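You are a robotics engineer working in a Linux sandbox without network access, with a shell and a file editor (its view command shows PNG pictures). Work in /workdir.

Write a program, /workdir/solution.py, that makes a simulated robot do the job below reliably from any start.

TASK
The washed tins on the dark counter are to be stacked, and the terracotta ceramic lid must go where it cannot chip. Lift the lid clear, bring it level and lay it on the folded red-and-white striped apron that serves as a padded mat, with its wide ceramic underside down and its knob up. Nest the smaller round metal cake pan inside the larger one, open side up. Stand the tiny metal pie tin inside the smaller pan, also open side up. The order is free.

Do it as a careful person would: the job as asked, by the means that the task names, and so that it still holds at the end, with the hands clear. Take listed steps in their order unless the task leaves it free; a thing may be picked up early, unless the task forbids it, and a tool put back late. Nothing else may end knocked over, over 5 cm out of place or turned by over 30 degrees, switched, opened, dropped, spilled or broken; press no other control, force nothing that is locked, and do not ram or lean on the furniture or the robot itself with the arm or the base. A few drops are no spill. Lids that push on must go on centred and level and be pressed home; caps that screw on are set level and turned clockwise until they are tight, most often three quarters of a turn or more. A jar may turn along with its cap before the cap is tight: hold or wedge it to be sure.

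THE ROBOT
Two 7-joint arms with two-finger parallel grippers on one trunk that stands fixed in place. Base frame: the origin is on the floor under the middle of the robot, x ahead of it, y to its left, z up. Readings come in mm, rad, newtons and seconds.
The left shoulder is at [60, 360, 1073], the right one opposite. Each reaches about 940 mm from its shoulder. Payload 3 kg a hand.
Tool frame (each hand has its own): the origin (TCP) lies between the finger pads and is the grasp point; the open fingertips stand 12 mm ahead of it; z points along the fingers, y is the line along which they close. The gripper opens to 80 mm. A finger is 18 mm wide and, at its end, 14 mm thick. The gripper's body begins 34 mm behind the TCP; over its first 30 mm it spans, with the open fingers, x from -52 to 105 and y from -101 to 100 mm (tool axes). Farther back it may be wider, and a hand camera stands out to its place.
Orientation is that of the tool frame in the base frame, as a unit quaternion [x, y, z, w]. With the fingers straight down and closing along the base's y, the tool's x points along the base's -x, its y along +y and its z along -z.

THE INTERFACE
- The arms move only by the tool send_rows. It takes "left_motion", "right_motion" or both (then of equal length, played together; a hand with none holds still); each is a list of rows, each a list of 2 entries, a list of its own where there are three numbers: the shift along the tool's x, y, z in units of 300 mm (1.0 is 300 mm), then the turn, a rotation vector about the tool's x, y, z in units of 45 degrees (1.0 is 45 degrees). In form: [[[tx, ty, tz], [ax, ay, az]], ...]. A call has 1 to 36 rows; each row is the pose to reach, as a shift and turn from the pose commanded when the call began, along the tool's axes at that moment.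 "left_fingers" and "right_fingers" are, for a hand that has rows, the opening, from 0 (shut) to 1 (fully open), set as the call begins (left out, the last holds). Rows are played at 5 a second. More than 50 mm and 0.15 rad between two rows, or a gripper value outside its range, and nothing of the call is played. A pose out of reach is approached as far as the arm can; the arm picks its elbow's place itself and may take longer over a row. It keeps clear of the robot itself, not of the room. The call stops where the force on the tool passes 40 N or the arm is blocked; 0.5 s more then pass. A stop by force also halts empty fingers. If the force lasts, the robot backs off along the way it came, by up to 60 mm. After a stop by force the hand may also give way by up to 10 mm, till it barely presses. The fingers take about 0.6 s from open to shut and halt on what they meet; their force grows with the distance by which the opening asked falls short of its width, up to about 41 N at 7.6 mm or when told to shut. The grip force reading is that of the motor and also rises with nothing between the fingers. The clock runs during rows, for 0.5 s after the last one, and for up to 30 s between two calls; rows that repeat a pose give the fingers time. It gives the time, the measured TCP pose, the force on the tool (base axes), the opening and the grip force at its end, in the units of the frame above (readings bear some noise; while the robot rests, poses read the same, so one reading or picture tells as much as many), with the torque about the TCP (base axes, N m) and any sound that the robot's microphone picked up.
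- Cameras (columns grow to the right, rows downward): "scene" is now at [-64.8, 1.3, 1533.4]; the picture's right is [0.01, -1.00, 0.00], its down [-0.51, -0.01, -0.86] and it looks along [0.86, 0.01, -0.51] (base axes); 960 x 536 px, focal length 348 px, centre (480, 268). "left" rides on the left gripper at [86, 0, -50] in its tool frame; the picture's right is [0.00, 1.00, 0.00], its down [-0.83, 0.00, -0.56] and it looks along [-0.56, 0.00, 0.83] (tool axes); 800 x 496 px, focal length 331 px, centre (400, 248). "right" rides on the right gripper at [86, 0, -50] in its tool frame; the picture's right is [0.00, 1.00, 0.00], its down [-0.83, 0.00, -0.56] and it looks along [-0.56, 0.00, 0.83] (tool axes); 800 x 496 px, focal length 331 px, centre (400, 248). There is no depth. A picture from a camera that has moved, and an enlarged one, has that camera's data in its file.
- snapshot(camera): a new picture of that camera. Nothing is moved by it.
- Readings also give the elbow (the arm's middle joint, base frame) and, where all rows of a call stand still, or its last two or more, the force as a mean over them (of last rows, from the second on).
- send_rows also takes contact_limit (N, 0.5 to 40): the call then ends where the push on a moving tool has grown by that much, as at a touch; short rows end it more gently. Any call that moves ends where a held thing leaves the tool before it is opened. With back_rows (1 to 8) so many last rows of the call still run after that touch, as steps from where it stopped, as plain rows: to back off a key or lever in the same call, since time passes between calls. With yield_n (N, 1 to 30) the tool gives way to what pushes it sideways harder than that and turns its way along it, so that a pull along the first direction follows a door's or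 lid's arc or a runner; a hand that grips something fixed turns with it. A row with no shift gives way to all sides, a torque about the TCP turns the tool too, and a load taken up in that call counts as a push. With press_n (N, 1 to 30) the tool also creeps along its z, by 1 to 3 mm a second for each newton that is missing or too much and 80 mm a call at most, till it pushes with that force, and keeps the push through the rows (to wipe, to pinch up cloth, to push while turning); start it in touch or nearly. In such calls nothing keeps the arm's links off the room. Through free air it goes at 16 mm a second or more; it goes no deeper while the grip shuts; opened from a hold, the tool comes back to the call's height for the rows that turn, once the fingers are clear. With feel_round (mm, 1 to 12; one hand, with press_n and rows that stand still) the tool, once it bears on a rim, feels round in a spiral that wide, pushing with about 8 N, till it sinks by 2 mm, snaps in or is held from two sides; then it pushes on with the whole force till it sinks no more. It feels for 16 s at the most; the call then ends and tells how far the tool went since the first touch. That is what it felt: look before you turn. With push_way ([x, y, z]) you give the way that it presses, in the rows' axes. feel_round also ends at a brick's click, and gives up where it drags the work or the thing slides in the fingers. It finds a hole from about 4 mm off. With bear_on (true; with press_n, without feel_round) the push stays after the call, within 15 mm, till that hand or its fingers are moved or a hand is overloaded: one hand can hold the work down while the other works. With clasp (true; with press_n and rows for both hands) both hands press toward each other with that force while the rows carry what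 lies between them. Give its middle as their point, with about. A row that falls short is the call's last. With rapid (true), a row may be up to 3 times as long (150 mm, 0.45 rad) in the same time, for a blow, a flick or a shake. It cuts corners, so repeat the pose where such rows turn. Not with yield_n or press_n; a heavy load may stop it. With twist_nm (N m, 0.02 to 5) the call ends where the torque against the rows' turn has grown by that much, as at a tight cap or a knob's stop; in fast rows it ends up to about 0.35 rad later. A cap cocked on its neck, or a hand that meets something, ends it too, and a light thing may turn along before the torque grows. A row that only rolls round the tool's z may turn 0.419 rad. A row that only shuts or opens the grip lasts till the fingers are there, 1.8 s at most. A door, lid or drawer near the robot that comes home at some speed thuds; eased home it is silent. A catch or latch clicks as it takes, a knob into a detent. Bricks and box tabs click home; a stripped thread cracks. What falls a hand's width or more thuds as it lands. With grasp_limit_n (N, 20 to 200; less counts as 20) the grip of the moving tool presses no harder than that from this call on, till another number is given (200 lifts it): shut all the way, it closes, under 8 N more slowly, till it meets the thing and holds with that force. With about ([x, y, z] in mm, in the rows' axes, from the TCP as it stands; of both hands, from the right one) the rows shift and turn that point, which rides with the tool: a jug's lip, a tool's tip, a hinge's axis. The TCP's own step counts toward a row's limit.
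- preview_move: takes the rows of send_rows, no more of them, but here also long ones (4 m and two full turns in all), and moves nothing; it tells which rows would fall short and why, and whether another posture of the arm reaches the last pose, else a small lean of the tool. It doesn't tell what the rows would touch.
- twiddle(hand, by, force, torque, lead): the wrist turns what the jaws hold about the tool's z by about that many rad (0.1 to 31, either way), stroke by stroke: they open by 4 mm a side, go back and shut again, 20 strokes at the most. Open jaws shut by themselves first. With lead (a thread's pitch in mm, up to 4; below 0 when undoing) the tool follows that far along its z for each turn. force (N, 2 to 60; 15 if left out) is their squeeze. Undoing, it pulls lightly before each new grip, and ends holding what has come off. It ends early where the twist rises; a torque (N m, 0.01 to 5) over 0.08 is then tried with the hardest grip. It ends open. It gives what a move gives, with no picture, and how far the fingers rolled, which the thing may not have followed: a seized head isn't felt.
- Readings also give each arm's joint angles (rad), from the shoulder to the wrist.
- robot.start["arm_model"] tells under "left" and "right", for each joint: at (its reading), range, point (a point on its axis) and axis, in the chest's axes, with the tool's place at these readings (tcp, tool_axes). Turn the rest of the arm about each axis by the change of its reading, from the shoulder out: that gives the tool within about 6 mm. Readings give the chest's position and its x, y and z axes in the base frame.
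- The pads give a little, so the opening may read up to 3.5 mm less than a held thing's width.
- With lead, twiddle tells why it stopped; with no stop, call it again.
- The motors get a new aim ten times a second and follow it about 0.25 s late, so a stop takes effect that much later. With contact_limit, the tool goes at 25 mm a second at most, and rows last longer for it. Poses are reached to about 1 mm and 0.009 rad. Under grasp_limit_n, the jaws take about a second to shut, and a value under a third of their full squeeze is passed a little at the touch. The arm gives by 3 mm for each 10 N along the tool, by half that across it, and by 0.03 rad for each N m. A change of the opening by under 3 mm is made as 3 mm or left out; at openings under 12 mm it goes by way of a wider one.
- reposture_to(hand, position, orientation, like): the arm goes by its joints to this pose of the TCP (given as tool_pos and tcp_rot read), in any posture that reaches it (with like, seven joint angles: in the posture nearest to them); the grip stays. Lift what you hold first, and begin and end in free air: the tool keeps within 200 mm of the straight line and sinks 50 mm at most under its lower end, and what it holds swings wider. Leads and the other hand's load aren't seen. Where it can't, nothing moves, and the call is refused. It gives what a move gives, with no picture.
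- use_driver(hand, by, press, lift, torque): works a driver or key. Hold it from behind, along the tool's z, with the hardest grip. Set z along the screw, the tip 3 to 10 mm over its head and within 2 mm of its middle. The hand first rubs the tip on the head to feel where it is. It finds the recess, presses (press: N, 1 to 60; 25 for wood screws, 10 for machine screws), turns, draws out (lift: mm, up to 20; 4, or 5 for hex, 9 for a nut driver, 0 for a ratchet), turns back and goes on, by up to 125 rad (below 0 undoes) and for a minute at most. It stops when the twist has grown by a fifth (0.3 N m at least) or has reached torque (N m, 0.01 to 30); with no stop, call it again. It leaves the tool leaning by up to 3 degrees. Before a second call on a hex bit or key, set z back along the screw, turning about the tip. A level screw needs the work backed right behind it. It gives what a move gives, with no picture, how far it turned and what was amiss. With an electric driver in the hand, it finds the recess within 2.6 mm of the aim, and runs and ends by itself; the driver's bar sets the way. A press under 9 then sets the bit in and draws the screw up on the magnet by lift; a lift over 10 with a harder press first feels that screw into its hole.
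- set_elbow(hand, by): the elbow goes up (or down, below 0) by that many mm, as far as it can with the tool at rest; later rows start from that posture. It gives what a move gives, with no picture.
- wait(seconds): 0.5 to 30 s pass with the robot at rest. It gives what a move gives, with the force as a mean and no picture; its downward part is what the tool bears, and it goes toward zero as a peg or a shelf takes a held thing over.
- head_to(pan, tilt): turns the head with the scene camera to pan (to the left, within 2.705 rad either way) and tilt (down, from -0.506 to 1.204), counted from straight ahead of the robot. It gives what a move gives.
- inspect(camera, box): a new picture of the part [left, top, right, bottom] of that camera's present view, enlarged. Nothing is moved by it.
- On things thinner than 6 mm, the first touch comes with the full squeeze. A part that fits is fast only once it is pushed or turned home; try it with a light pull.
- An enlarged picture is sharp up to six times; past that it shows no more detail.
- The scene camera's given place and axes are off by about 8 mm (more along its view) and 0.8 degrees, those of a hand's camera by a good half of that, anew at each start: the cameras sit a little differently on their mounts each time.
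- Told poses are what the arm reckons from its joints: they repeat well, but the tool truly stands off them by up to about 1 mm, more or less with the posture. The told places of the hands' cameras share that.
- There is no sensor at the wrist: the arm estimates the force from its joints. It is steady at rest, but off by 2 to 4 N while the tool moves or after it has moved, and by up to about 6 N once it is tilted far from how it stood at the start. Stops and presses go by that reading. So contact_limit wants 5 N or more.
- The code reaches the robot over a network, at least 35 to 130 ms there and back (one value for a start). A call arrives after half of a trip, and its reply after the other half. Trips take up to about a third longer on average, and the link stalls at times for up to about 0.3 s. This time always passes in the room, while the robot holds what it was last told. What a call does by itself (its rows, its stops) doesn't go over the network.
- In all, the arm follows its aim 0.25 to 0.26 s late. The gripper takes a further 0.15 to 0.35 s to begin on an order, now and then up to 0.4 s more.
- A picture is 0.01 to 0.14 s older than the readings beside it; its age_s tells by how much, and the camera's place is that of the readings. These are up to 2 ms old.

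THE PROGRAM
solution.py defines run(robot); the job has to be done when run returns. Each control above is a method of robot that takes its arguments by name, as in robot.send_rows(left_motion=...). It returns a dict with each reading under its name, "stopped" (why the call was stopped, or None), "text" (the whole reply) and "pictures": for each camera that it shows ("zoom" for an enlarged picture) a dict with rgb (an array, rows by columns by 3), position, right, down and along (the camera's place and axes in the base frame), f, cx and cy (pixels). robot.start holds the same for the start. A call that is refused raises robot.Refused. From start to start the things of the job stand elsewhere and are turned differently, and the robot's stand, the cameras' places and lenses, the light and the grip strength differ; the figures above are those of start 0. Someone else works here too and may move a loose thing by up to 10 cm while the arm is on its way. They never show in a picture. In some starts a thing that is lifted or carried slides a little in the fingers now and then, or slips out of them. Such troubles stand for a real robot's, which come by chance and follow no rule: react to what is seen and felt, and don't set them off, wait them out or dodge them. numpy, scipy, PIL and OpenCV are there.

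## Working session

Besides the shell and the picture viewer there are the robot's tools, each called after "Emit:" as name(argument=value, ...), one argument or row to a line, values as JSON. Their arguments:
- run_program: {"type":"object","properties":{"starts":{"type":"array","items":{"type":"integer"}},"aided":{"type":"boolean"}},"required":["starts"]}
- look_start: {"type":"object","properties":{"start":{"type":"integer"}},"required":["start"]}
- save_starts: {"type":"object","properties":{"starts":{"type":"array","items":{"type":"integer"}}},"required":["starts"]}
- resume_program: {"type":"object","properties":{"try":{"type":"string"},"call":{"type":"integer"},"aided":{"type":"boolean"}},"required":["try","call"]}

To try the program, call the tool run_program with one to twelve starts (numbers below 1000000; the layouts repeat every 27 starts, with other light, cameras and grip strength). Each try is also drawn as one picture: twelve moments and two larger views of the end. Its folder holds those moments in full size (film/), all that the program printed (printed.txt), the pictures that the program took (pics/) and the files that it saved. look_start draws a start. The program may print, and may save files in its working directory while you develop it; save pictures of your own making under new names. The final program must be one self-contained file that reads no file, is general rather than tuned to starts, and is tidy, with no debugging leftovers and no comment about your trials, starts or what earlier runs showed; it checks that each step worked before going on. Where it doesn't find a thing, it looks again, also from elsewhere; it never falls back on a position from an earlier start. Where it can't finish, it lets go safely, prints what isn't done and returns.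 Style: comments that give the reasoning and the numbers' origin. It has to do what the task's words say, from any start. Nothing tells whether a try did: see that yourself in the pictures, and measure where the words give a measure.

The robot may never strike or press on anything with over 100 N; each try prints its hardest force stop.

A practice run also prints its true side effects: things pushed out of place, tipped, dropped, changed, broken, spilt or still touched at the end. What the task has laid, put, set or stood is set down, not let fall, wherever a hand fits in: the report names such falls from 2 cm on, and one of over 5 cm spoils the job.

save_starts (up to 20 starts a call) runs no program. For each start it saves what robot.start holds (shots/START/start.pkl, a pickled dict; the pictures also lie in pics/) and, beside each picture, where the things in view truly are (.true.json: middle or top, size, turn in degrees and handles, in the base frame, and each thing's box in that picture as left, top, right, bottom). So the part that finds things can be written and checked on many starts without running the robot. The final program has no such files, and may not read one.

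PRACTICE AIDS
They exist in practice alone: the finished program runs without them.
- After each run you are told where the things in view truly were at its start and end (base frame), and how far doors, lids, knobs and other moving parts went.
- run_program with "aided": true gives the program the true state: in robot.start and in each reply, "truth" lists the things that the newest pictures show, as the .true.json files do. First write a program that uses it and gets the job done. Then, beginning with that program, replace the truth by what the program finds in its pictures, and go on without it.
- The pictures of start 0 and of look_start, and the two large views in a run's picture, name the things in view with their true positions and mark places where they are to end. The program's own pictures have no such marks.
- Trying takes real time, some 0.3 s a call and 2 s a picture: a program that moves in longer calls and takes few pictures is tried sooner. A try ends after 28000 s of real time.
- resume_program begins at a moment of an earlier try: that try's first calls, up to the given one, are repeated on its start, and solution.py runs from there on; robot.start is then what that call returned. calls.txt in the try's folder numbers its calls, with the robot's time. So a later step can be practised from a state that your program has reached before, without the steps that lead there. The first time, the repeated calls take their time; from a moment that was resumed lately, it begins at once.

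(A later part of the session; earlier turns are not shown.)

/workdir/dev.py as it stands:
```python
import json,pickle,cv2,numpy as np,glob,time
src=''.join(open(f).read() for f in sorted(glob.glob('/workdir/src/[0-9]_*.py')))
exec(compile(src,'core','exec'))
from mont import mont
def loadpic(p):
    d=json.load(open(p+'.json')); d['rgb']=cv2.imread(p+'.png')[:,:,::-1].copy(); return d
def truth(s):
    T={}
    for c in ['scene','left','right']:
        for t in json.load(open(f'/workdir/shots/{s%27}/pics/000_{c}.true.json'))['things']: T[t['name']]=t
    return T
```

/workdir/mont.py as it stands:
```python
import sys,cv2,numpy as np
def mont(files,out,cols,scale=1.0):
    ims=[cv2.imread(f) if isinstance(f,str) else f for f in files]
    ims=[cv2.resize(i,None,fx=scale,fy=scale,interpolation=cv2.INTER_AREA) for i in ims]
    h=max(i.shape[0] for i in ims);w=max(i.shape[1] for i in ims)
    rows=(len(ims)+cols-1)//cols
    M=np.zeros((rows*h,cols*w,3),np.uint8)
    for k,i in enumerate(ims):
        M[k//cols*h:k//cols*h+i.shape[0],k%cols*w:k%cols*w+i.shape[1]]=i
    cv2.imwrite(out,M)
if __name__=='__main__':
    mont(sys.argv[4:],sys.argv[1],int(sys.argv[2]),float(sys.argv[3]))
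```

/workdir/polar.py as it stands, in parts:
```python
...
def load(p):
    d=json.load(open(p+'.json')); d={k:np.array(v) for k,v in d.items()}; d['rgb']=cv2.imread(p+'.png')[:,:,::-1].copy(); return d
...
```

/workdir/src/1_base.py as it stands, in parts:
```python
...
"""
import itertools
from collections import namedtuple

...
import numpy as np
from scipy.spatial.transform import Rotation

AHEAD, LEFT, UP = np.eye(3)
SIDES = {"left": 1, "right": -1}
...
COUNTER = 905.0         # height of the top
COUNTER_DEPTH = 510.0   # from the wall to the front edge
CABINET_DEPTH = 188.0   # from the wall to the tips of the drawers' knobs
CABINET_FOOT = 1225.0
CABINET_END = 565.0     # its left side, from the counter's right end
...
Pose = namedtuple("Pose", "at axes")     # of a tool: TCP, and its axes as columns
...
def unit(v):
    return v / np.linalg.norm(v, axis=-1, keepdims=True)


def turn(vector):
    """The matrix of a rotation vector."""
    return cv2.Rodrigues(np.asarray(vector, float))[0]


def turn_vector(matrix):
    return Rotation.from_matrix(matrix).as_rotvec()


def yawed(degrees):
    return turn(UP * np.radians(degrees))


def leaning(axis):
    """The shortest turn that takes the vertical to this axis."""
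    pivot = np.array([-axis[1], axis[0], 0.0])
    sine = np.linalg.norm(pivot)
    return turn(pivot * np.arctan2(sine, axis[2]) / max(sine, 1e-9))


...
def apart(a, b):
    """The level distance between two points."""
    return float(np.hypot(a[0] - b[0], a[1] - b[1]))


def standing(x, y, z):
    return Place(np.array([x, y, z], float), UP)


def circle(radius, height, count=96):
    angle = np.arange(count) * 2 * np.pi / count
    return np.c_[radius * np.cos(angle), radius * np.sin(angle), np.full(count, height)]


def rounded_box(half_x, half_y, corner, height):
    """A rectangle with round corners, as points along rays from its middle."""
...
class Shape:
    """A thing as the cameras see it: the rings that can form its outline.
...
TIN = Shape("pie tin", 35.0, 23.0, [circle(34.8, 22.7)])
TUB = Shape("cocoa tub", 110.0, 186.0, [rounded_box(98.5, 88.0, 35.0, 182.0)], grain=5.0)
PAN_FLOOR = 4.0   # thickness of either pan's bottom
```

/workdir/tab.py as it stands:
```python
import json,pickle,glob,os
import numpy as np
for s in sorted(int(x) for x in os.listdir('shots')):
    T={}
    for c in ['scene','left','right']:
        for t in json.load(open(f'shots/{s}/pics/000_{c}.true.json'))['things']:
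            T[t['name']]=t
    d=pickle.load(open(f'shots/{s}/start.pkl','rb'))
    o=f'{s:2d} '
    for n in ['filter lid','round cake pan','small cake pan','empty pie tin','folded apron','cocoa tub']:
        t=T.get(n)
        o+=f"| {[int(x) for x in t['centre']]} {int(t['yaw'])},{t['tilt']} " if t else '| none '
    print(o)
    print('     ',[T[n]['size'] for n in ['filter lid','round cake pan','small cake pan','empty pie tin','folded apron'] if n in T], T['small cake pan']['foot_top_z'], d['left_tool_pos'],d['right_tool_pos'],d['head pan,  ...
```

View /workdir/runs/005_start0/film.png

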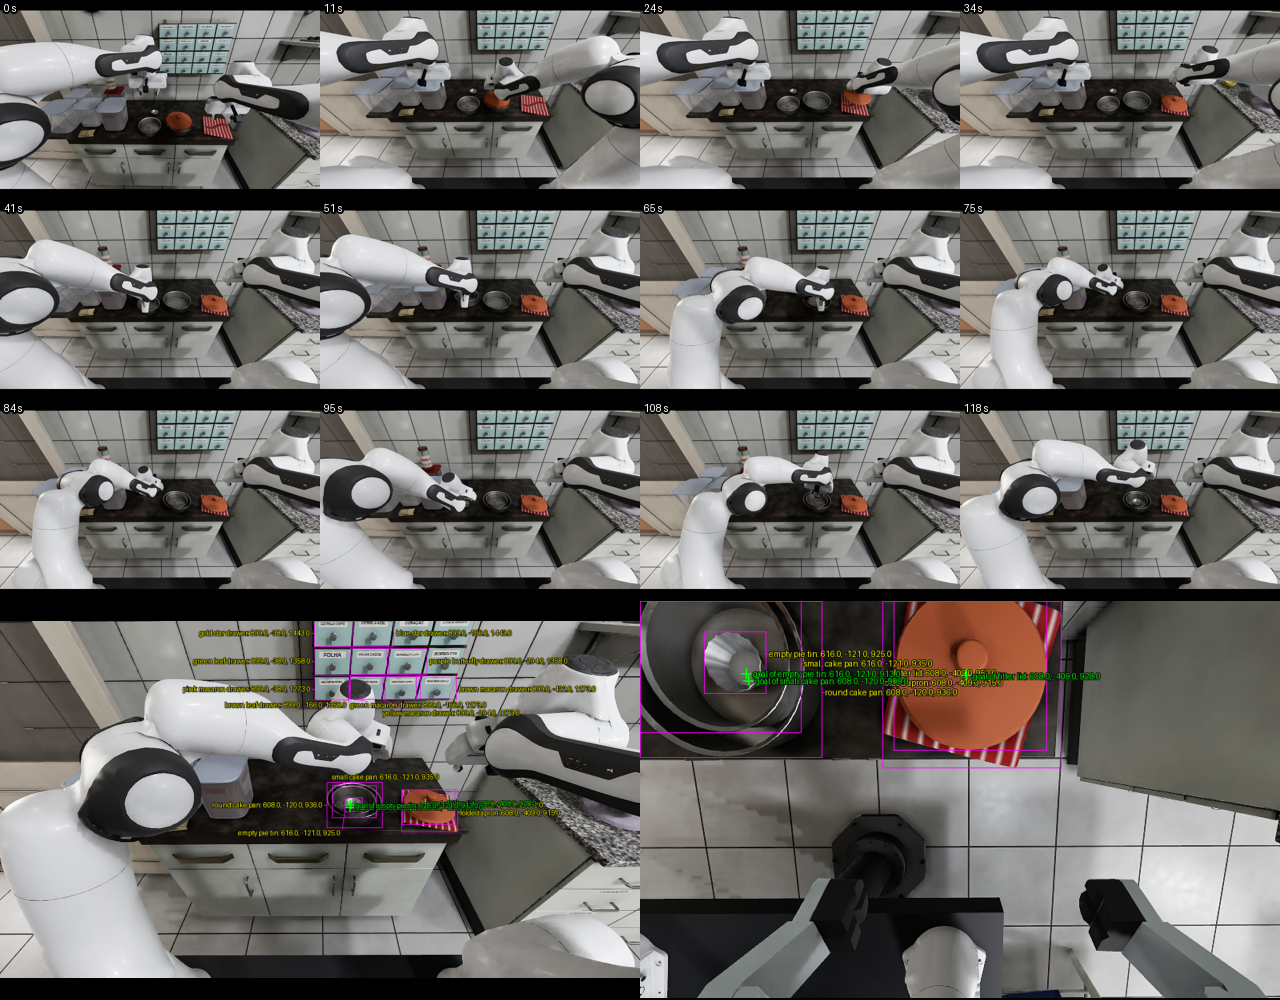

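```bash
cd /workdir && python3 - <<'E'
import re
s=open('src/1_base.py').read()
s=s.replace('''def turn_vector(matrix):
    return Rotation.from_matrix(matrix).as_rotvec()
''','''def turn_vector(matrix):
    return cv2.Rodrigues(matrix)[0].ravel()
''')
open('src/1_base.py','w').write(s)
E
cat > src/3_arm.py <<'E'


# ---------------------------------------------------------------------------- moving

FINGERS_DOWN = np.diag([-1.0, 1.0, -1.0])
CAMERA = np.array([86.0, 0.0, -50.0])   # in the tool frame
OPEN = 80.0

# The hand and the last link as balls (x, y, z, radius) in the tool frame: the gripper's body,
# the box and the camera on it, the cable's nose, and the wrist up to its cap.
HAND = np.array([(0, y, -56, 22) for y in range(-82, 83, 20)] + [(0, 82, -56, 22)]
                + [(0, y, -85, 31) for y in (-74, -37, 0, 37, 74)]
                + [(-34, 0, -62, 24), (52, 0, -66, 18), (90, 0, -58, 21)]
                + [(0, y, -135, 32) for y in (-78, 78)]
                + [(0, 0, z, 50) for z in (-130, -170, -207, -243)], float)
# A finger from its tip up, with y counted from its pad.
FINGER = np.array([(0, 7, 4, 10), (0, 7, -4, 10), (0, 11, -13, 12), (0, 14, -24, 14)], float)


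def tool_axes(heading, tilt, spin):
    """Fingers down, tipped by tilt toward heading, then spun about themselves (degrees).

    At spin 0 the camera trails the fingers; at 180 it is beyond them and looks back.
    """
    return (yawed(heading) @ turn(-LEFT * np.radians(tilt)) @ FINGERS_DOWN @ yawed(spin))


def raised(pose, by):
    return Pose(pose.at + by * UP, pose.axes)


def carrying(pose, place, foot, swing):
    """The tool pose that brings a thing held at this pose level to foot, swung round."""
    change = yawed(swing) @ leaning(place.axis).T
    return Pose(foot + change @ (pose.at - place.foot), change @ pose.axes)


class Arm:
    """One arm: its readings, a model of its links, its camera and its moves."""

    def __init__(self, robot, side):
        self.robot, self.side, self.sign = robot, side, SIDES[side]
        model, chest = robot.start["arm_model"][side], np.array(robot.start["chest position"])
        self.model_angles = np.array(model["at"])
        self.model_points = chest + model["point"]
        self.model_pivots = unit(np.array(model["axis"]))
        self.model_tool = Pose(chest + model["tcp"], np.array(model["tool_axes"]).T)
        # Near its limits, or with the elbow all but straight, the arm falls short of a pose.
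        self.limits = np.array(model["range"]) + [0.1, -0.1]
        self.limits[3, 0] = 0.66
        self.camera_error = np.zeros(6)
        self.read(robot.start)

    def read(self, reply):
        self.pose = Pose(np.array(reply[f"{self.side}_tool_pos"]),
                         Rotation.from_quat(reply[f"{self.side}_tcp_rot"]).as_matrix())
        self.angles = np.array(reply[f"{self.side}_joint angles"])
        self.width = reply[f"{self.side}_grip_width"]

    def heading(self, point):
        """The direction from the shoulder to a point, in degrees."""
        x, y, _ = point - self.model_points[0]
        return np.degrees(np.arctan2(y, x))

    def chain(self, angles):
        """The tool's pose, and a point and the axis of each joint."""
        frame, shift = np.eye(3), np.zeros(3)
        points, pivots = np.empty((2, 7, 3))
        for k, change in enumerate(angles - self.model_angles):
            points[k], pivots[k] = frame @ self.model_points[k] + shift, frame @ self.model_pivots[k]
            frame = frame @ turn(self.model_pivots[k] * change)
            shift = points[k] - frame @ self.model_points[k]
        return Pose(frame @ self.model_tool.at + shift, frame @ self.model_tool.axes), points, pivots

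    def follow(self, angles, poses):
        """The joint angles along these poses, or None where the arm can't follow them.

        The arm settles its spare joint by the least motion, and so does this model.
        """
        track = [angles]
        for goal in poses:
            for _ in range(3):
                tool, points, pivots = self.chain(angles)
                slopes = np.vstack([np.cross(pivots, tool.at - points).T / 300, pivots.T])
                miss = np.r_[(goal.at - tool.at) / 300, turn_vector(goal.axes @ tool.axes.T)]
                angles = angles + slopes.T @ np.linalg.solve(slopes @ slopes.T + 1e-5 * np.eye(6), miss)
            # A joint that is past its margin already may stay there while the arm leaves.
            if (miss @ miss > 1e-4 or np.abs(angles - track[-1]).max() > 0.45
                    or (angles < np.minimum(self.limits[:, 0], track[0] - 0.03)).any()
                    or (angles > np.maximum(self.limits[:, 1], track[0] + 0.03)).any()):
                return None
            track.append(angles)
        return track[1:]

    def balls(self, angles, width):
        """The arm from the shoulder to the fingertips, as balls in the base frame."""
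        tool, points, pivots = self.chain(angles)
        finger = FINGER + [0, width / 2, 0, 0]
        hand = np.vstack([HAND, finger, finger * [1, -1, 1, 1]])
        hand[:, :3] = tool.at + hand[:, :3] @ tool.axes.T
        # The forearm is round at the elbow and runs on as a bar along the wrist's inner side.
        back, inward = self.sign * pivots[4], -self.sign * pivots[5]
        forearm = np.array([(0, 0, 58), (0, 45, 52), (0, 85, 42), (45, 85, 40), (90, 80, 40), (135, 65, 45),
                            (180, 35, 55), (230, 10, 62), (280, 0, 62), (330, 0, 62), (384, 0, 62)])
        upper = np.linspace(points[0], points[2], 5)
        elbow = points[3] + np.outer([-50, 50], pivots[3])
        return np.vstack([hand, np.c_[points[4] + forearm[:, :2] @ [back, inward], forearm[:, 2]],
                          np.c_[np.vstack([upper, elbow]), np.full(7, 70)]])

    def line(self, start, goal, step=40.0):
        """Poses along a straight move, a row apart.

        Lean and twist change evenly, the twist by the way that the last joint allows: its
        range is centred 75 degrees to the arm's own side.
        """
        ends = []
        for pose in (start, goal):
            lean = leaning(-pose.axes[:, 2])
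            rest = FINGERS_DOWN @ lean.T @ pose.axes
            middle = self.sign * np.radians(75)
            twist = (np.arctan2(rest[1, 0], rest[0, 0]) - middle + np.pi) % (2 * np.pi) - np.pi + middle
            ends.append(np.r_[pose.at, turn_vector(lean), twist])
        change = ends[1] - ends[0]
        turning = np.linalg.norm(change[3:6]) + abs(change[6])
        count = int(max(np.linalg.norm(change[:3]) / step, turning / min(0.12, step / 250))) + 1
        return [Pose(v[:3], turn(v[3:6]) @ FINGERS_DOWN @ turn(UP * v[6]))
                for v in np.linspace(ends[0], ends[1], count + 1)[1:]]

    def play(self, poses, **options):
        """Move through the poses; tells why the arm stopped early, or gives None."""
        for first in range(0, len(poses), 22):   # 22 rows turn by less than half a turn
            at, axes = self.pose
            rows = [[((pose.at - at) @ axes / 300).tolist(),
                     (turn_vector(axes.T @ pose.axes) / (np.pi / 4)).tolist()]
                    for pose in poses[first:first + 22]]
            reply = self.robot.send_rows(**{f"{self.side}_motion": rows + rows[-1:]}, **options)
            self.read(reply)
            if reply["stopped"]:
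                return reply["stopped"]
        return None

    def set_fingers(self, width, **options):
        """Open or shut in place; five rows give the fingers their time."""
        self.play([self.pose] * 5, **{f"{self.side}_fingers": width / OPEN}, **options)

    def feel_toward(self, goal, step):
        """Move straight and slowly till the goal or a touch; tells whether it touched.

        The force reading shifts by some newtons as the arm sets off, so only a second stop
        at the same place counts as a touch.
        """
        for _ in range(5):
            before = self.pose.at
            if not self.play(self.line(self.pose, goal, step), contact_limit=6):
                return False
            if np.linalg.norm(self.pose.at - before) < 3.0:
                break
        return True


class Kitchen:
    """What is known of the room and the things in it."""

    def __init__(self):
        self.wall = self.right_end = self.tub = self.apron = None
        self.places = {}   # by shape

    def area(self):
        """Where on the counter a thing of the job can stand."""
        return self.wall - COUNTER_DEPTH, self.wall, self.right_end, self.tub.foot[1]

    def boxes(self):
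        """The fixed obstacles, each as its low and high corner."""
        far = 9999.0
        # The fingertips work close over the top, whose height is well known: it is given 15.
        boxes = [((-far, -far, -far), (far, far, COUNTER - 15))]
        if self.wall is not None:
            x, y, _ = self.tub.foot
            boxes += [((self.wall, -far, -far), (far, far, far)),
                      ((self.wall - CABINET_DEPTH, self.right_end, CABINET_FOOT),
                       (far, self.right_end + CABINET_END, far)),
                      ((x - TUB_HALF[0], y - TUB_HALF[1], 0), (x + TUB_HALF[0], far, COUNTER + TUB.height)),
                      # More tubs stand beside and behind the first, one with a jar on it.
                      ((x - 170, y + 105, 0), (far, far, COUNTER + 195)),
                      ((x, y - 20, 0), (far, far, COUNTER + 195)),
                      ((x + 170, y + 30, 0), (far, far, COUNTER + 370))]
        return boxes

    def gap(self, balls, ignored=()):
        """How far these balls keep from everything but the ignored things."""
        centres = balls[:, :3]
        gaps = [np.linalg.norm(centres - np.clip(centres, low, high), axis=1) for low, high in self.boxes()]
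        for shape, place in self.places.items():
            if shape not in ignored:
                x, y, z = ((centres - place.foot) @ leaning(place.axis)).T
                gaps.append(np.hypot(np.maximum(np.hypot(x, y) - shape.radius, 0),
                                     np.maximum(z - shape.height, 0)))
        return (np.min(gaps, axis=0) - balls[:, 3]).min()

    def carry_height(self, shape, start, goal):
        """The lowest height at which a thing clears by 20 mm what lies on its straight way."""
        way = np.linspace(start, goal, 30)[:, :2]
        tops = [start[2], goal[2]]
        for other, place in self.places.items():
            if other is not shape and np.hypot(*(way - place.foot[:2]).T).min() < shape.radius + other.radius + 15:
                tops.append(place.foot[2] + other.height + other.radius * np.hypot(*place.axis[:2]))
        return max(tops) + 20.0


ROOMY, TIGHT = 20.0, 5.0   # a gap that is ample, and the least that a path may leave


class Rehearsal:
    """An arm's moves, tried on the model: where they end and the least gap that they leave."""

    def __init__(self, kitchen, arm, other):
        self.kitchen, self.arm = kitchen, arm
        self.other = other.balls(other.angles, other.width)
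        self.pose, self.angles, self.gap, self.poses = arm.pose, arm.angles, np.inf, []

    def straight(self, goal, width=OPEN, ignored=(), load=None, step=40.0):
        """This rehearsal, carried on by a straight move; load is a held thing's balls."""
        after = copy.copy(self)
        if self.gap < 0:
            return after
        poses = self.arm.line(self.pose, goal, step)
        track = self.arm.follow(self.angles, poses)
        if track is None:
            after.gap = -np.inf
            return after
        balls = np.vstack([self.arm.balls(angles, width) for angles in track] + [
            np.c_[pose.at + load[:, :3] @ pose.axes.T, load[:, 3]] for pose in poses if load is not None])
        between = cdist(balls[:, :3], self.other[:, :3]) - balls[:, 3:] - self.other[:, 3]
        # The arms stop short of each other by themselves, so they are given more room.
        after.gap = min(self.gap, self.kitchen.gap(balls, ignored), between.min() - 20)
        after.pose, after.angles, after.poses = goal, track[-1], self.poses + poses
        return after

    def travel(self, goal):
        """Carried on by the first roomy way to the goal, or else by the clearest."""
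        low, high = sorted((self.pose, goal), key=lambda pose: pose.at[2])
        near = min(low.at[0], high.at[0])
        best = self.straight(goal)
        for corner in ((low.at[0], low.at[1], high.at[2]), low.at - 150 * low.axes[:, 2],
                       (near, low.at[1], low.at[2] + 120), (near, low.at[1] - 120 * self.arm.sign, low.at[2] + 120),
                       (near, low.at[1] - 120 * self.arm.sign, low.at[2] + 20), (near - 100, high.at[1], high.at[2])):
            if best.gap >= min(ROOMY, self.gap):
                break
            way = self.straight(Pose(np.array(corner), low.axes)).straight(goal)
            best = way if way.gap > best.gap + 1 else best
        return best
E
python3 - <<'E'
s=open('/workdir/src/1_base.py').read()
s=s.replace('''import itertools
''','''import copy
import itertools
''').replace('''from scipy.spatial.transform''','''from scipy.spatial.distance import cdist
from scipy.spatial.transform''')
s=s.replace('''TUB = Shape("cocoa tub", 110.0, 186.0, [rounded_box(98.5, 88.0, 35.0, 182.0)], grain=5.0)''','''TUB_HALF = 98.5, 88.0
TUB = Shape("cocoa tub", 110.0, 186.0, [rounded_box(*TUB_HALF, 35.0, 182.0)], grain=5.0)''')
open('/workdir/src/1_base.py','w').write(s)
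E
python3 tab.py 2>/dev/null | grep -v '^      ' | sed -n 16,27p; python3 - <<'E'
import json,glob
T={}
for s in range(27):
  for c in ['scene','left','right']:
    th=json.load(open(f'/workdir/shots/{s}/pics/000_{c}.true.json'))['things']
    d={t['name']:t for t in th}
    if 'cocoa tub' in d:
        for n in ['oats tub','oats tub lid','lid','guava paste tub lid','cinnamon jar','matchbox']:
            if n in d: T.setdefault(n,[]).append(([a-b for a,b in zip(d[n]['centre'],d['cocoa tub']['centre'])],d[n]['size'],d[n]['foot_top_z'],d[n]['yaw']))
for n,v in T.items(): print(n,v[:3])
E
```

```text
15 | [643, -168, 993] 0,3 | [640, -168, 936] 0,0 | [584, 97, 931] -21,0 | [812, 14, 917] 131,0 | [863, -430, 915] -19,0 | [680, 317, 996] 0,0 
16 | [643, -169, 993] 0,3 | [640, -169, 936] 0,0 | [611, 75, 931] -156,0 | [835, -166, 917] 32,0 | [597, -434, 915] 6,0 | [680, 316, 996] 0,0 
17 | [643, -107, 993] 0,3 | [640, -107, 936] 0,0 | [614, 127, 931] 150,0 | [826, -8, 917] 98,0 | [839, -375, 915] -5,0 | [680, 378, 996] 0,0 
18 | [675, -170, 993] 0,3 | [672, -170, 936] 0,0 | [713, 58, 931] 109,0 | [898, 40, 917] 31,0 | [646, -414, 915] 99,0 | [712, 315, 996] 0,0 
19 | [665, -120, 993] 0,3 | [662, -120, 936] 0,0 | [671, 133, 931] -7,0 | [902, -138, 917] -75,0 | [871, -403, 915] -15,0 | [702, 365, 996] 0,0 
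20 | [643, -170, 993] 0,3 | [640, -170, 936] 0,0 | [642, 66, 931] -57,0 | [818, -134, 917] 50,0 | [623, -433, 915] 75,0 | [680, 315, 996] 0,0 
21 | [608, -70, 993] 0,3 | [605, -70, 936] 0,0 | [696, 201, 931] -53,0 | [901, 203, 917] 120,0 | [621, -377, 915] 88,0 | [645, 415, 996] 0,0 
22 | [615, -170, 993] 0,3 | [612, -170, 936] 0,0 | [575, 119, 931] 86,0 | [833, 35, 917] -21,0 | [645, -493, 915] -91,0 | [652, 315, 996] 0,0 
23 | [643, -183, 993] 0,3 | [640, -183, 936] 0,0 | [624, 61, 931] 71,0 | [844, -67, 917] -112,0 | [704, -469, 915] 33,0 | [680, 302, 996] 0,0 
24 | [609, -70, 993] 0,3 | [606, -70, 936] 0,0 | [620, 194, 931] 166,0 | [957, 197, 917] 63,0 | [793, -334, 915] -46,0 | [646, 415, 996] 0,0 
25 | [643, -222, 993] 0,3 | [640, -222, 936] 0,0 | [593, 25, 931] -23,0 | [808, -118, 917] -102,0 | [661, -481, 915] -165,0 | [680, 263, 996] 0,0 
26 | [613, -120, 993] 0,3 | [610, -120, 936] 0,0 | [588, 177, 931] 95,0 | [871, -54, 917] -146,0 | [838, -372, 915] -120,0 | [650, 365, 996] 0,0 
oats tub lid [([25.0, 195.0, 80.0], [166.0, 166.0, 10.0], [1071.0, 1081.0], 0.0), ([25.0, 195.0, 80.0], [166.0, 166.0, 10.0], [1071.0, 1081.0], 0.0), ([25.0, 195.0, 80.0], [166.0, 166.0, 10.0], [1071.0, 1081.0], 0.0)]
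guava paste tub lid [([230.0, 65.0, 95.0], [156.0, 156.0, 10.0], [1086.0, 1096.0], 0.0), ([230.0, 65.0, 95.0], [156.0, 156.0, 10.0], [1086.0, 1096.0], 0.0), ([230.0, 65.0, 95.0], [156.0, 156.0, 10.0], [1086.0, 1096.0], 0.0)]
cinnamon jar [([220.0, 80.0, 184.0], [80.0, 80.0, 168.0], [1096.0, 1264.0], -70.0), ([220.0, 80.0, 184.0], [80.0, 80.0, 168.0], [1096.0, 1264.0], -70.0), ([220.0, 80.0, 184.0], [80.0, 80.0, 168.0], [1096.0, 1264.0], -70.0)]
matchbox [([-120.0, 175.0, -82.0], [50.0, 100.0, 18.0], [905.0, 923.0], 8.0), ([-120.0, 175.0, -82.0], [50.0, 100.0, 18.0], [905.0, 923.0], 8.0), ([-120.0, 175.0, -82.0], [50.0, 100.0, 18.0], [905.0, 923.0], 8.0)]
lid [([220.0, 80.0, 264.0], [68.0, 68.0, 15.0], [1252.0, 1267.0], -70.0), ([220.0, 80.0, 264.0], [68.0, 68.0, 15.0], [1252.0, 1267.0], -70.0), ([220.0, 80.0, 264.0], [68.0, 68.0, 15.0], [1252.0, 1267.0], -70.0)]
oats tub [([25.0, 195.0, -5.0], [158.0, 158.0, 172.0], [905.0, 1077.0], 0.0), ([25.0, 195.0, -5.0], [158.0, 158.0, 172.0], [905.0, 1077.0], 0.0), ([25.0, 195.0, -5.0], [158.0, 158.0, 172.0], [905.0, 1077.0], 0.0)]
```

```bash
cd /workdir && python3 - <<'E'
s=open('src/3_arm.py').read()
s=s.replace('''                      ((x - 170, y + 105, 0), (far, far, COUNTER + 195)),
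''','')
open('src/3_arm.py','w').write(s)
E
cat > src/4_plan.py <<'E'


# ---------------------------------------------------------------------------- choosing a grip

# offset and axes give the tool's pose from a level thing's foot; cost ranks the grips.
Grip = namedtuple("Grip", "cost arm offset axes")
Plan = namedtuple("Plan", "grip goal swing")
# The fingers' opening to go in with and to let go, and the widths that a good hold reads.
Fingers = namedtuple("Fingers", "entry release least most")
FINGERS = {LID: Fingers(OPEN, OPEN, 26, 38), SMALL: Fingers(36, 15, 2.5, 12), TIN: Fingers(OPEN, OPEN, 58, 72)}
HOVER = 75.0   # over a grip: the fingertips clear every pan, and the camera sees the whole thing


def grips_for(shape, arm, place):
    """The ways in which this hand can take the thing."""
    heading = arm.heading(place.foot)
    if shape is LID:
        # The knob's head is 40 to 54 up. Tipped by 25, the camera looks straight down on it.
        for tilt, veer in itertools.product((25, 33, 15, 40), (0, -20, 20, -40, 40)):
            yield Grip(abs(tilt - 25) + abs(veer) / 4, arm, 47.5 * UP, tool_axes(heading + veer, tilt, 180))
    elif shape is SMALL:
        # The wall is pinched 9 below the rim. It flares by 9 degrees, and the fingers do the
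        # same, so that the pan hangs level.
        for veer, spin in itertools.product(range(-180, 180, 20), (90, -90)):
            yield Grip(abs(veer) / 4 + 5 * (spin * arm.sign < 0), arm,
                       yawed(heading + veer) @ [-76, 0, 43], tool_axes(heading + veer, 9, spin))
    else:
        # Across the rim. Upright, the TCP is 3 above it, which keeps the gripper's body over
        # the pans' rims when the tin stands in them.
        for veer in range(-180, 180, 30):
            yield Grip(abs(abs(veer) - 180) / 20, arm, 26 * UP, tool_axes(heading + veer, 0, 0))
        for tilt, veer in itertools.product((30, 22, 38, 46), range(-90, 91, 15)):
            yield Grip(20 + abs(tilt - 30) / 2 + abs(veer) / 4, arm, 23 * UP,
                       tool_axes(heading + veer, tilt, 180))


def upright(grip):
    return grip.axes[2, 2] < -0.99


def grip_pose(grip, place):
    frame = leaning(place.axis)
    return Pose(place.foot + frame @ grip.offset, frame @ grip.axes)


def load_of(shape, place, pose):
    """A held thing's lower and upper edge as balls in the tool frame."""
    rings = np.vstack([circle(shape.radius - 8, height, 16) for height in (8, shape.rings[-1, 0, 2] - 4)])
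    points = place.foot + rings @ leaning(place.axis).T
    return np.c_[(points - pose.at) @ pose.axes, np.full(len(points), 8)]


def post_of(arm):
    """Where a hand waits and watches: high over its side of the counter, looking down.

    With the fingers tipped by 42 degrees, the camera sees from the front edge to the wall.
    """
    axes = turn(-AHEAD * arm.sign * np.radians(8)) @ tool_axes(0, 42, 180)
    return Pose(np.array([600, -115 + 305 * arm.sign, 1390]) - axes @ CAMERA, axes)


def plan_move(kitchen, arms, shape, goals_for):
    """The cheapest grip with which the whole move leaves ample room, or else the clearest.

    goals_for gives, for a grip, the places to which it may take the thing, each with the
    things that it then rests in.
    """
    place, fingers = kitchen.places[shape], FINGERS[shape]
    around = (shape,) + tuple(pan for pan in (LARGE, SMALL)
                              if apart(kitchen.places[pan].foot, place.foot) < 0.7 * pan.radius)
    starts = {arm: Rehearsal(kitchen, arm, other) for arm, other in zip(arms, arms[::-1])}
    best_gap, best = TIGHT, None
    for grip in sorted((grip for arm in arms for grip in grips_for(shape, arm, place)), key=lambda g: g.cost):
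        arm, pose = grip.arm, grip_pose(grip, place)
        if not arm.may_reach(pose) or kitchen.gap(hand_balls(pose, fingers.entry), around) < best_gap:
            continue
        gripped = None
        for goal, holders in goals_for(grip):
            height = kitchen.carry_height(shape, place.foot, goal)
            follow = arm.heading(goal) - arm.heading(place.foot)
            for swing in (follow / 2, follow, 0, follow - 35, follow + 35):
                down = carrying(pose, place, goal, swing)
                if not arm.may_reach(down) or kitchen.gap(hand_balls(down, OPEN), (shape,) + holders) < best_gap:
                    continue
                gripped = gripped or starts[arm].travel(raised(pose, HOVER)).straight(pose, fingers.entry, around)
                way = (gripped.straight(raised(pose, height - place.foot[2]), fingers.entry, around)
                       .straight(raised(down, height - goal[2]), fingers.entry, (shape,), load_of(shape, place, pose))
                       .straight(down, fingers.release, (shape,) + holders)
                       .straight(raised(down, HOVER), fingers.release, (shape,) + holders))
                if way.gap > best_gap + 0.5:
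                    way = way.travel(post_of(arm), (shape,))
                if way.gap > best_gap + 0.5:
                    best_gap, best = way.gap, Plan(grip, goal, swing)
                if best_gap >= ROOMY - 4:
                    return best
    return best


def free_spots(kitchen):
    """Near places on the counter with room for the tin and an upright hand, roomiest first."""
    front, _, right, left = kitchen.area()
    spots = [np.array([x, y, COUNTER]) for x in front + np.array([70, 110, 150])
             for y in np.arange(right + 70, left, 25)]
    room = [min(kitchen.gap(np.array([[*spot[:2], COUNTER + 120, 0.0], [*spot[:2], COUNTER + 120, 0.0]]), (TIN,)), 0) for spot in spots]
    return spots
E
python3 - <<'E'
s=open('/workdir/src/3_arm.py').read()
s=s.replace('''def raised(pose, by):''','''def hand_balls(pose, width):
    finger = FINGER + [0, width / 2, 0, 0]
    balls = np.vstack([HAND, finger, finger * [1, -1, 1, 1]])
    return np.c_[pose.at + balls[:, :3] @ pose.axes.T, balls[:, 3]]


def raised(pose, by):''')
s=s.replace('''        finger = FINGER + [0, width / 2, 0, 0]
        hand = np.vstack([HAND, finger, finger * [1, -1, 1, 1]])
        hand[:, :3] = tool.at + hand[:, :3] @ tool.axes.T
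''','')
s=s.replace('''        return np.vstack([hand, np.c_[points[4]''','''        return np.vstack([hand_balls(tool, width),
                          np.c_[points[4]''')
s=s.replace('''    def chain(self, angles):''','''    def may_reach(self, pose):
        """A quick test: the wrist's centre is 207 behind the TCP and 88 off the tool's axis."""
        behind = pose.at - 207 * pose.axes[:, 2] - self.model_points[0]
        along = behind @ pose.axes[:, 2]
        return np.hypot(along, np.sqrt(behind @ behind - along ** 2) - 88) < 716

    def chain(self, angles):''')
s=s.replace('''    def travel(self, goal):''','''    def travel(self, goal, ignored=()):''')
s=s.replace('''        best = self.straight(goal)
''','''        best = self.straight(goal, ignored=ignored)
''')
s=s.replace('''            way = self.straight(Pose(np.array(corner), low.axes)).straight(goal)
''','''            way = self.straight(Pose(np.array(corner), low.axes), ignored=ignored).straight(goal, ignored=ignored)
''')
open('/workdir/src/3_arm.py','w').write(s)

s=open('/workdir/src/4_plan.py').read()
i=s.index('def free_spots')
s=s[:i]+'''def free_spots(kitchen, count=4):
    """Places near the front edge with room for the tin and a hand, the handiest first."""
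    front, _, right, left = kitchen.area()
    taken = [(place.foot, shape.radius) for shape, place in kitchen.places.items() if shape is not TIN]
    taken += [(kitchen.apron.foot, 1.4 * APRON_HALF), (kitchen.tub.foot, 1.4 * TUB.radius)]
    spots = [np.array([x, y, COUNTER]) for x in front + np.arange(70, 240, 40) for y in np.arange(right + 70, left, 30)]
    # Past 110 mm more room is of no use, and a spot nearer to the pans is better.
    spots.sort(key=lambda spot: 0.2 * apart(spot, kitchen.places[LARGE].foot) + 0.2 * spot[0]
               - min([110] + [apart(spot, foot) - radius for foot, radius in taken]))
    return spots[:count]
'''
open('/workdir/src/4_plan.py','w').write(s)
E
cat > t2.py <<'E'
# offline planner test with true places
from dev import *
import sys
class Fake:
    def __init__(s,n): s.start=pickle.load(open(f'shots/{n}/start.pkl','rb'))
def setup(n,rng=None):
    r=Fake(n); T=truth(n)
    arms=[Arm(r,s) for s in SIDES]
    k=Kitchen()
    for a,o in zip(arms,arms[::-1]):
        w=Rehearsal(k,a,o).travel(post_of(a))
        if w.gap<10: print('  post gap',a.side,w.gap)
        a.pose,a.angles=w.pose,w.angles
    k.wall=1010; dr=[t for nm,t in T.items() if nm in('pink macaron drawer','green leaf drawer','gold star drawer')]
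    ends={'pink macaron drawer':0,'green leaf drawer':0,'gold star drawer':0,'green macaron drawer':128,'brown leaf drawer':128,'yellow macaron drawer':256}
    k.right_end=[T[nm]['centre'][1]+o for nm,o in ends.items() if nm in T][0]+38-530
    c=lambda nm,z: standing(*T[nm]['centre'][:2],z)
    k.tub=c('cocoa tub',905); k.apron=Mat(c('folded apron',925).foot,0)
    k.places={LID:Place(c('filter lid',966).foot,unit(np.array([-0.06,0,1]))),LARGE:c('round cake pan',905),SMALL:c('small cake pan',905),TIN:c('empty pie tin',905)}
    return k,arms
def desc(p,t):
    if p is None: return f'NONE {t:.1f}s'
    z=p.grip.axes[:,2]
    return f"{p.grip.arm.side[0]} c{p.grip.cost:.0f} t{np.degrees(np.arccos(-z[2])):.0f} h{np.degrees(np.arctan2(z[1],z[0])):.0f} s{p.swing:.0f} {t:.1f}s"
if __name__=='__main__':
  for n in (map(int,sys.argv[1:]) if sys.argv[1:] else range(27)):
    k,arms=setup(n); o=[n,k.right_end]
    t=time.time(); p=plan_move(k,arms,LID,lambda g:[(k.apron.foot,())]); o.append(desc(p,time.time()-t))
    k.places[LID]=standing(*k.apron.foot)
    t=time.time(); p=plan_move(k,arms,SMALL,lambda g:[(k.places[LARGE].foot+4*UP,(LARGE,))]); o.append(desc(p,time.time()-t))
    k.places[SMALL]=standing(*k.places[LARGE].foot+4*UP)
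    for _ in range(2):
        spots=free_spots(k)
        t=time.time(); p=plan_move(k,arms,TIN,lambda g:[(k.places[SMALL].foot+4*UP,(LARGE,SMALL))] if upright(g) else [(s,()) for s in spots]); o.append(desc(p,time.time()-t))
        if p is None or upright(p.grip): break
        k.places[TIN]=standing(*p.goal); o.append(p.goal[:2])
    print(*o,sep=' | ',flush=True)
E
timeout 550 python3 t2.py
```

```text
0 | -530.0 | r c0 t25 h24 s-64 0.1s | l c0 t9 h-27 s-7 0.0s | l c20 t30 h-22 s-2 1.9s | [570. 110.] | l c0 t0 h0 s-8 0.0s
1 | -530.0 | r c0 t25 h21 s-62 0.1s | l c0 t9 h-22 s-8 0.0s | l c39 t30 h65 s-54 0.1s | [570.  80.] | l c0 t0 h0 s-5 0.0s
2 | -480.0 | r c20 t40 h4 s-12 0.5s | l c0 t9 h-22 s-8 0.0s | l c32 t22 h3 s-0 1.1s | [570. 100.] | l c0 t0 h0 s-6 0.0s
3 | -530.0 | r c0 t25 h23 s-65 0.0s | l c0 t9 h-22 s-9 0.0s | l c20 t30 h-27 s-27 0.1s | [ 570. -340.] | r c0 t0 h0 s10 0.0s
4 | -580.0 | r c8 t33 h17 s-60 0.3s | l c0 t9 h-30 s-6 0.0s | l c39 t46 h31 s-10 0.6s | [570.  30.] | r c0 t0 h0 s-10 0.0s
5 | -480.0 | r c8 t33 h27 s-29 0.8s | l c5 t9 h-14 s-24 0.1s | r c20 t30 h19 s-12 0.1s | [ 570. -290.] | r c0 t0 h0 s10 0.0s
6 | -530.0 | r c0 t25 h18 s-59 0.1s | l c0 t9 h-27 s-8 0.0s | l c24 t38 h-22 s-10 0.4s | [570.  50.] | l c0 t0 h0 s-6 0.0s
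7 | -530.0 | r c5 t25 h-1 s-59 0.2s | l c5 t9 h-25 s-17 0.3s | r c24 t22 h28 s6 1.9s | [570.  80.] | l c0 t0 h0 s-6 0.0s
8 | -530.0 | r c0 t25 h19 s-57 0.0s | l c0 t9 h-30 s-6 0.0s | l c20 t30 h-21 s-5 0.0s | [570.  50.] | l c0 t0 h0 s-5 0.0s
9 | -480.0 | r c0 t25 h24 s-62 0.1s | l c0 t9 h-21 s-9 0.0s | l c24 t30 h0 s-5 1.1s | [570. 130.] | l c0 t0 h0 s-7 0.0s
10 | -530.0 | r c0 t25 h20 s-61 0.1s | l c5 t9 h-24 s-18 0.2s | l c39 t30 h61 s-53 0.6s | [570.  50.] | l c0 t0 h0 s-5 0.0s
11 | -480.0 | r c20 t40 h3 s-59 0.8s | l c0 t9 h-18 s-11 0.0s | l c24 t38 h-25 s-15 0.7s | [ 570. -350.] | r c0 t0 h0 s11 0.0s
12 | -580.0 | r c0 t25 h19 s-65 0.1s | l c5 t9 h-25 s-19 0.2s | l c47 t46 h63 s0 0.8s | [570.  60.] | l c0 t0 h0 s-7 0.0s
13 | -480.0 | r c0 t25 h25 s-59 0.0s | l c0 t9 h-18 s-9 0.0s | l c39 t30 h68 s0 0.9s | [570. 130.] | l c0 t0 h0 s-6 0.0s
14 | -580.0 | r c5 t25 h-4 s-60 0.2s | r c0 t9 h35 s-10 0.2s | r c24 t30 h-4 s12 0.1s | [570.   0.] | r c3 t0 h0 s-10 0.3sTraceback (most recent call last):
  File "/workdir/t2.py", line 27, in <module>
    k,arms=setup(n); o=[n,k.right_end]
           ~~~~~^^^
  File "/workdir/t2.py", line 16, in setup
    k.right_end=[T[nm]['centre'][1]+o for nm,o in ends.items() if nm in T][0]+38-530
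                ~~~~~~~~~~~~~~~~~~~~~~~~~~~~~~~~~~~~~~~~~~~~~~~~~~~~~~~~~~^^^
IndexError: list index out of range
```

```bash
cd /workdir && sed -i 's/Plan = namedtuple("Plan", "grip goal swing")/Plan = namedtuple("Plan", "grip goal swing gap")/; s/best_gap, best = way.gap, Plan(grip, goal, swing)/best = Plan(grip, goal, swing, way.gap)\n                    best_gap = way.gap/' src/4_plan.py && python3 - <<'E'
s=open('/workdir/t2.py').read()
s=s.replace("k.right_end=[T[nm]['centre'][1]+o for nm,o in ends.items() if nm in T][0]+38-530","k.right_end=([T[nm]['centre'][1]+o for nm,o in ends.items() if nm in T]+[-38])[0]+38-530")
s=s.replace("s{p.swing:.0f} {t:.1f}s","s{p.swing:.0f} g{p.gap:.0f} {t:.1f}s")
open('/workdir/t2.py','w').write(s)
E
timeout 550 python3 t2.py
```

```text
0 | -530.0 | r c0 t25 h24 s-64 g17 0.1s | l c0 t9 h-27 s-7 g20 0.0s | l c20 t30 h-22 s-2 g25 1.9s | [570. 110.] | l c0 t0 h0 s-8 g20 0.0s
1 | -530.0 | r c0 t25 h21 s-62 g17 0.1s | l c0 t9 h-22 s-8 g20 0.0s | l c39 t30 h65 s-54 g19 0.1s | [570.  80.] | l c0 t0 h0 s-5 g20 0.0s
2 | -480.0 | r c20 t40 h4 s-12 g15 0.5s | l c0 t9 h-22 s-8 g20 0.0s | l c32 t22 h3 s-0 g17 1.2s | [570. 100.] | l c0 t0 h0 s-6 g20 0.0s
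3 | -530.0 | r c0 t25 h23 s-65 g17 0.0s | l c0 t9 h-22 s-9 g20 0.0s | l c20 t30 h-27 s-27 g20 0.1s | [ 570. -340.] | r c0 t0 h0 s10 g20 0.0s
4 | -580.0 | r c8 t33 h17 s-60 g17 0.3s | l c0 t9 h-30 s-6 g20 0.0s | l c39 t46 h31 s-10 g11 0.6s | [570.  30.] | r c0 t0 h0 s-10 g20 0.0s
5 | -480.0 | r c8 t33 h27 s-29 g16 0.8s | l c5 t9 h-14 s-24 g20 0.1s | r c20 t30 h19 s-12 g18 0.1s | [ 570. -290.] | r c0 t0 h0 s10 g20 0.0s
6 | -530.0 | r c0 t25 h18 s-59 g17 0.1s | l c0 t9 h-27 s-8 g20 0.0s | l c24 t38 h-22 s-10 g25 0.4s | [570.  50.] | l c0 t0 h0 s-6 g20 0.0s
7 | -530.0 | r c5 t25 h-1 s-59 g16 0.2s | l c5 t9 h-25 s-17 g20 0.4s | r c24 t22 h28 s6 g21 1.9s | [570.  80.] | l c0 t0 h0 s-6 g20 0.0s
8 | -530.0 | r c0 t25 h19 s-57 g17 0.0s | l c0 t9 h-30 s-6 g20 0.0s | l c20 t30 h-21 s-5 g25 0.0s | [570.  50.] | l c0 t0 h0 s-5 g20 0.0s
9 | -480.0 | r c0 t25 h24 s-62 g17 0.1s | l c0 t9 h-21 s-9 g20 0.0s | l c24 t30 h0 s-5 g25 1.1s | [570. 130.] | l c0 t0 h0 s-7 g20 0.0s
10 | -530.0 | r c0 t25 h20 s-61 g17 0.1s | l c5 t9 h-24 s-18 g20 0.2s | l c39 t30 h61 s-53 g18 0.6s | [570.  50.] | l c0 t0 h0 s-5 g20 0.0s
11 | -480.0 | r c20 t40 h3 s-59 g17 0.8s | l c0 t9 h-18 s-11 g20 0.0s | l c24 t38 h-25 s-15 g20 0.7s | [ 570. -350.] | r c0 t0 h0 s11 g20 0.0s
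12 | -580.0 | r c0 t25 h19 s-65 g17 0.1s | l c5 t9 h-25 s-19 g20 0.2s | l c47 t46 h63 s0 g11 0.8s | [570.  60.] | l c0 t0 h0 s-7 g20 0.0s
13 | -480.0 | r c0 t25 h25 s-59 g16 0.1s | l c0 t9 h-18 s-9 g20 0.0s | l c39 t30 h68 s0 g18 0.9s | [570. 130.] | l c0 t0 h0 s-6 g20 0.0s
14 | -580.0 | r c5 t25 h-4 s-60 g16 0.2s | r c0 t9 h35 s-10 g20 0.2s | r c24 t30 h-4 s12 g16 0.1s | [570.   0.] | r c3 t0 h0 s-10 g20 0.3s
15 | -530 | r c20 t40 h-2 s-12 g15 0.7s | r c0 t9 h41 s-11 g20 0.2s | l c20 t30 h-25 s-3 g21 0.1s | [570.  50.] | l c0 t0 h0 s-6 g20 0.0s
16 | -530.0 | r c0 t25 h18 s-61 g17 0.1s | r c0 t9 h38 s-10 g20 0.2s | r c32 t22 h-16 s12 g15 1.2s | [570.  50.] | l c0 t0 h0 s-6 g20 0.0s
17 | -480.0 | r c8 t33 h23 s-25 g16 0.8s | l c0 t9 h-23 s-8 g20 0.0s | r c24 t30 h10 s-10 g20 0.7s | [ 570. -320.] | r c0 t0 h0 s10 g20 0.0s
18 | -580.0 | r c5 t25 h-3 s-57 g16 0.1s | l c0 t9 h-25 s-8 g20 0.0s | l c24 t38 h-21 s-6 g25 0.0s | [570.  30.] | r c0 t0 h0 s-10 g20 0.0s
19 | -530.0 | r c15 t40 h22 s-25 g16 0.7s | l c5 t9 h-20 s-9 g20 0.3s | r c24 t38 h15 s13 g12 1.8s | [570.  80.] | l c0 t0 h0 s-5 g20 0.0s
20 | -530.0 | r c0 t25 h18 s-60 g17 0.1s | l c0 t9 h-27 s-8 g20 0.0s | NONE 0.3s
21 | -480.0 | r c0 t25 h28 s-65 g17 0.1s | l c5 t9 h-14 s-12 g20 0.1s | l c20 t30 h-11 s-7 g25 0.1s | [570. 130.] | l c0 t0 h0 s-7 g20 0.0s
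22 | -580.0 | r c0 t25 h19 s-67 g17 0.1s | l c5 t9 h-25 s-19 g20 0.1s | l c20 t30 h-23 s-4 g25 0.0s | [570.  60.] | l c0 t0 h0 s-7 g20 0.0s
23 | -580.0 | r c0 t25 h17 s-61 g17 0.1s | r c0 t9 h37 s-10 g20 0.2s | r c24 t30 h5 s50 g15 4.7s | [610.  30.] | r c0 t0 h0 s-9 g20 0.1s
24 | -480.0 | r c0 t25 h28 s-61 g17 0.1s | l c5 t9 h-16 s-22 g20 0.1s | l c28 t46 h-10 s24 g12 0.2s | [570. 160.] | l c0 t0 h0 s-8 g20 0.0s
25 | -580.0 | r c0 t25 h13 s-60 g17 0.0s | r c0 t9 h36 s-11 g20 0.2s | r c24 t22 h18 s19 g13 0.9s | [570.  30.] | r c0 t0 h0 s-12 g20 0.0s
26 | -530.0 | r c8 t33 h23 s-59 g17 0.2s | l c5 t9 h-19 s-22 g20 0.1s | l c24 t38 h-27 s-14 g23 0.7s | [ 570. -370.] | r c0 t0 h0 s12 g20 0.0s
```

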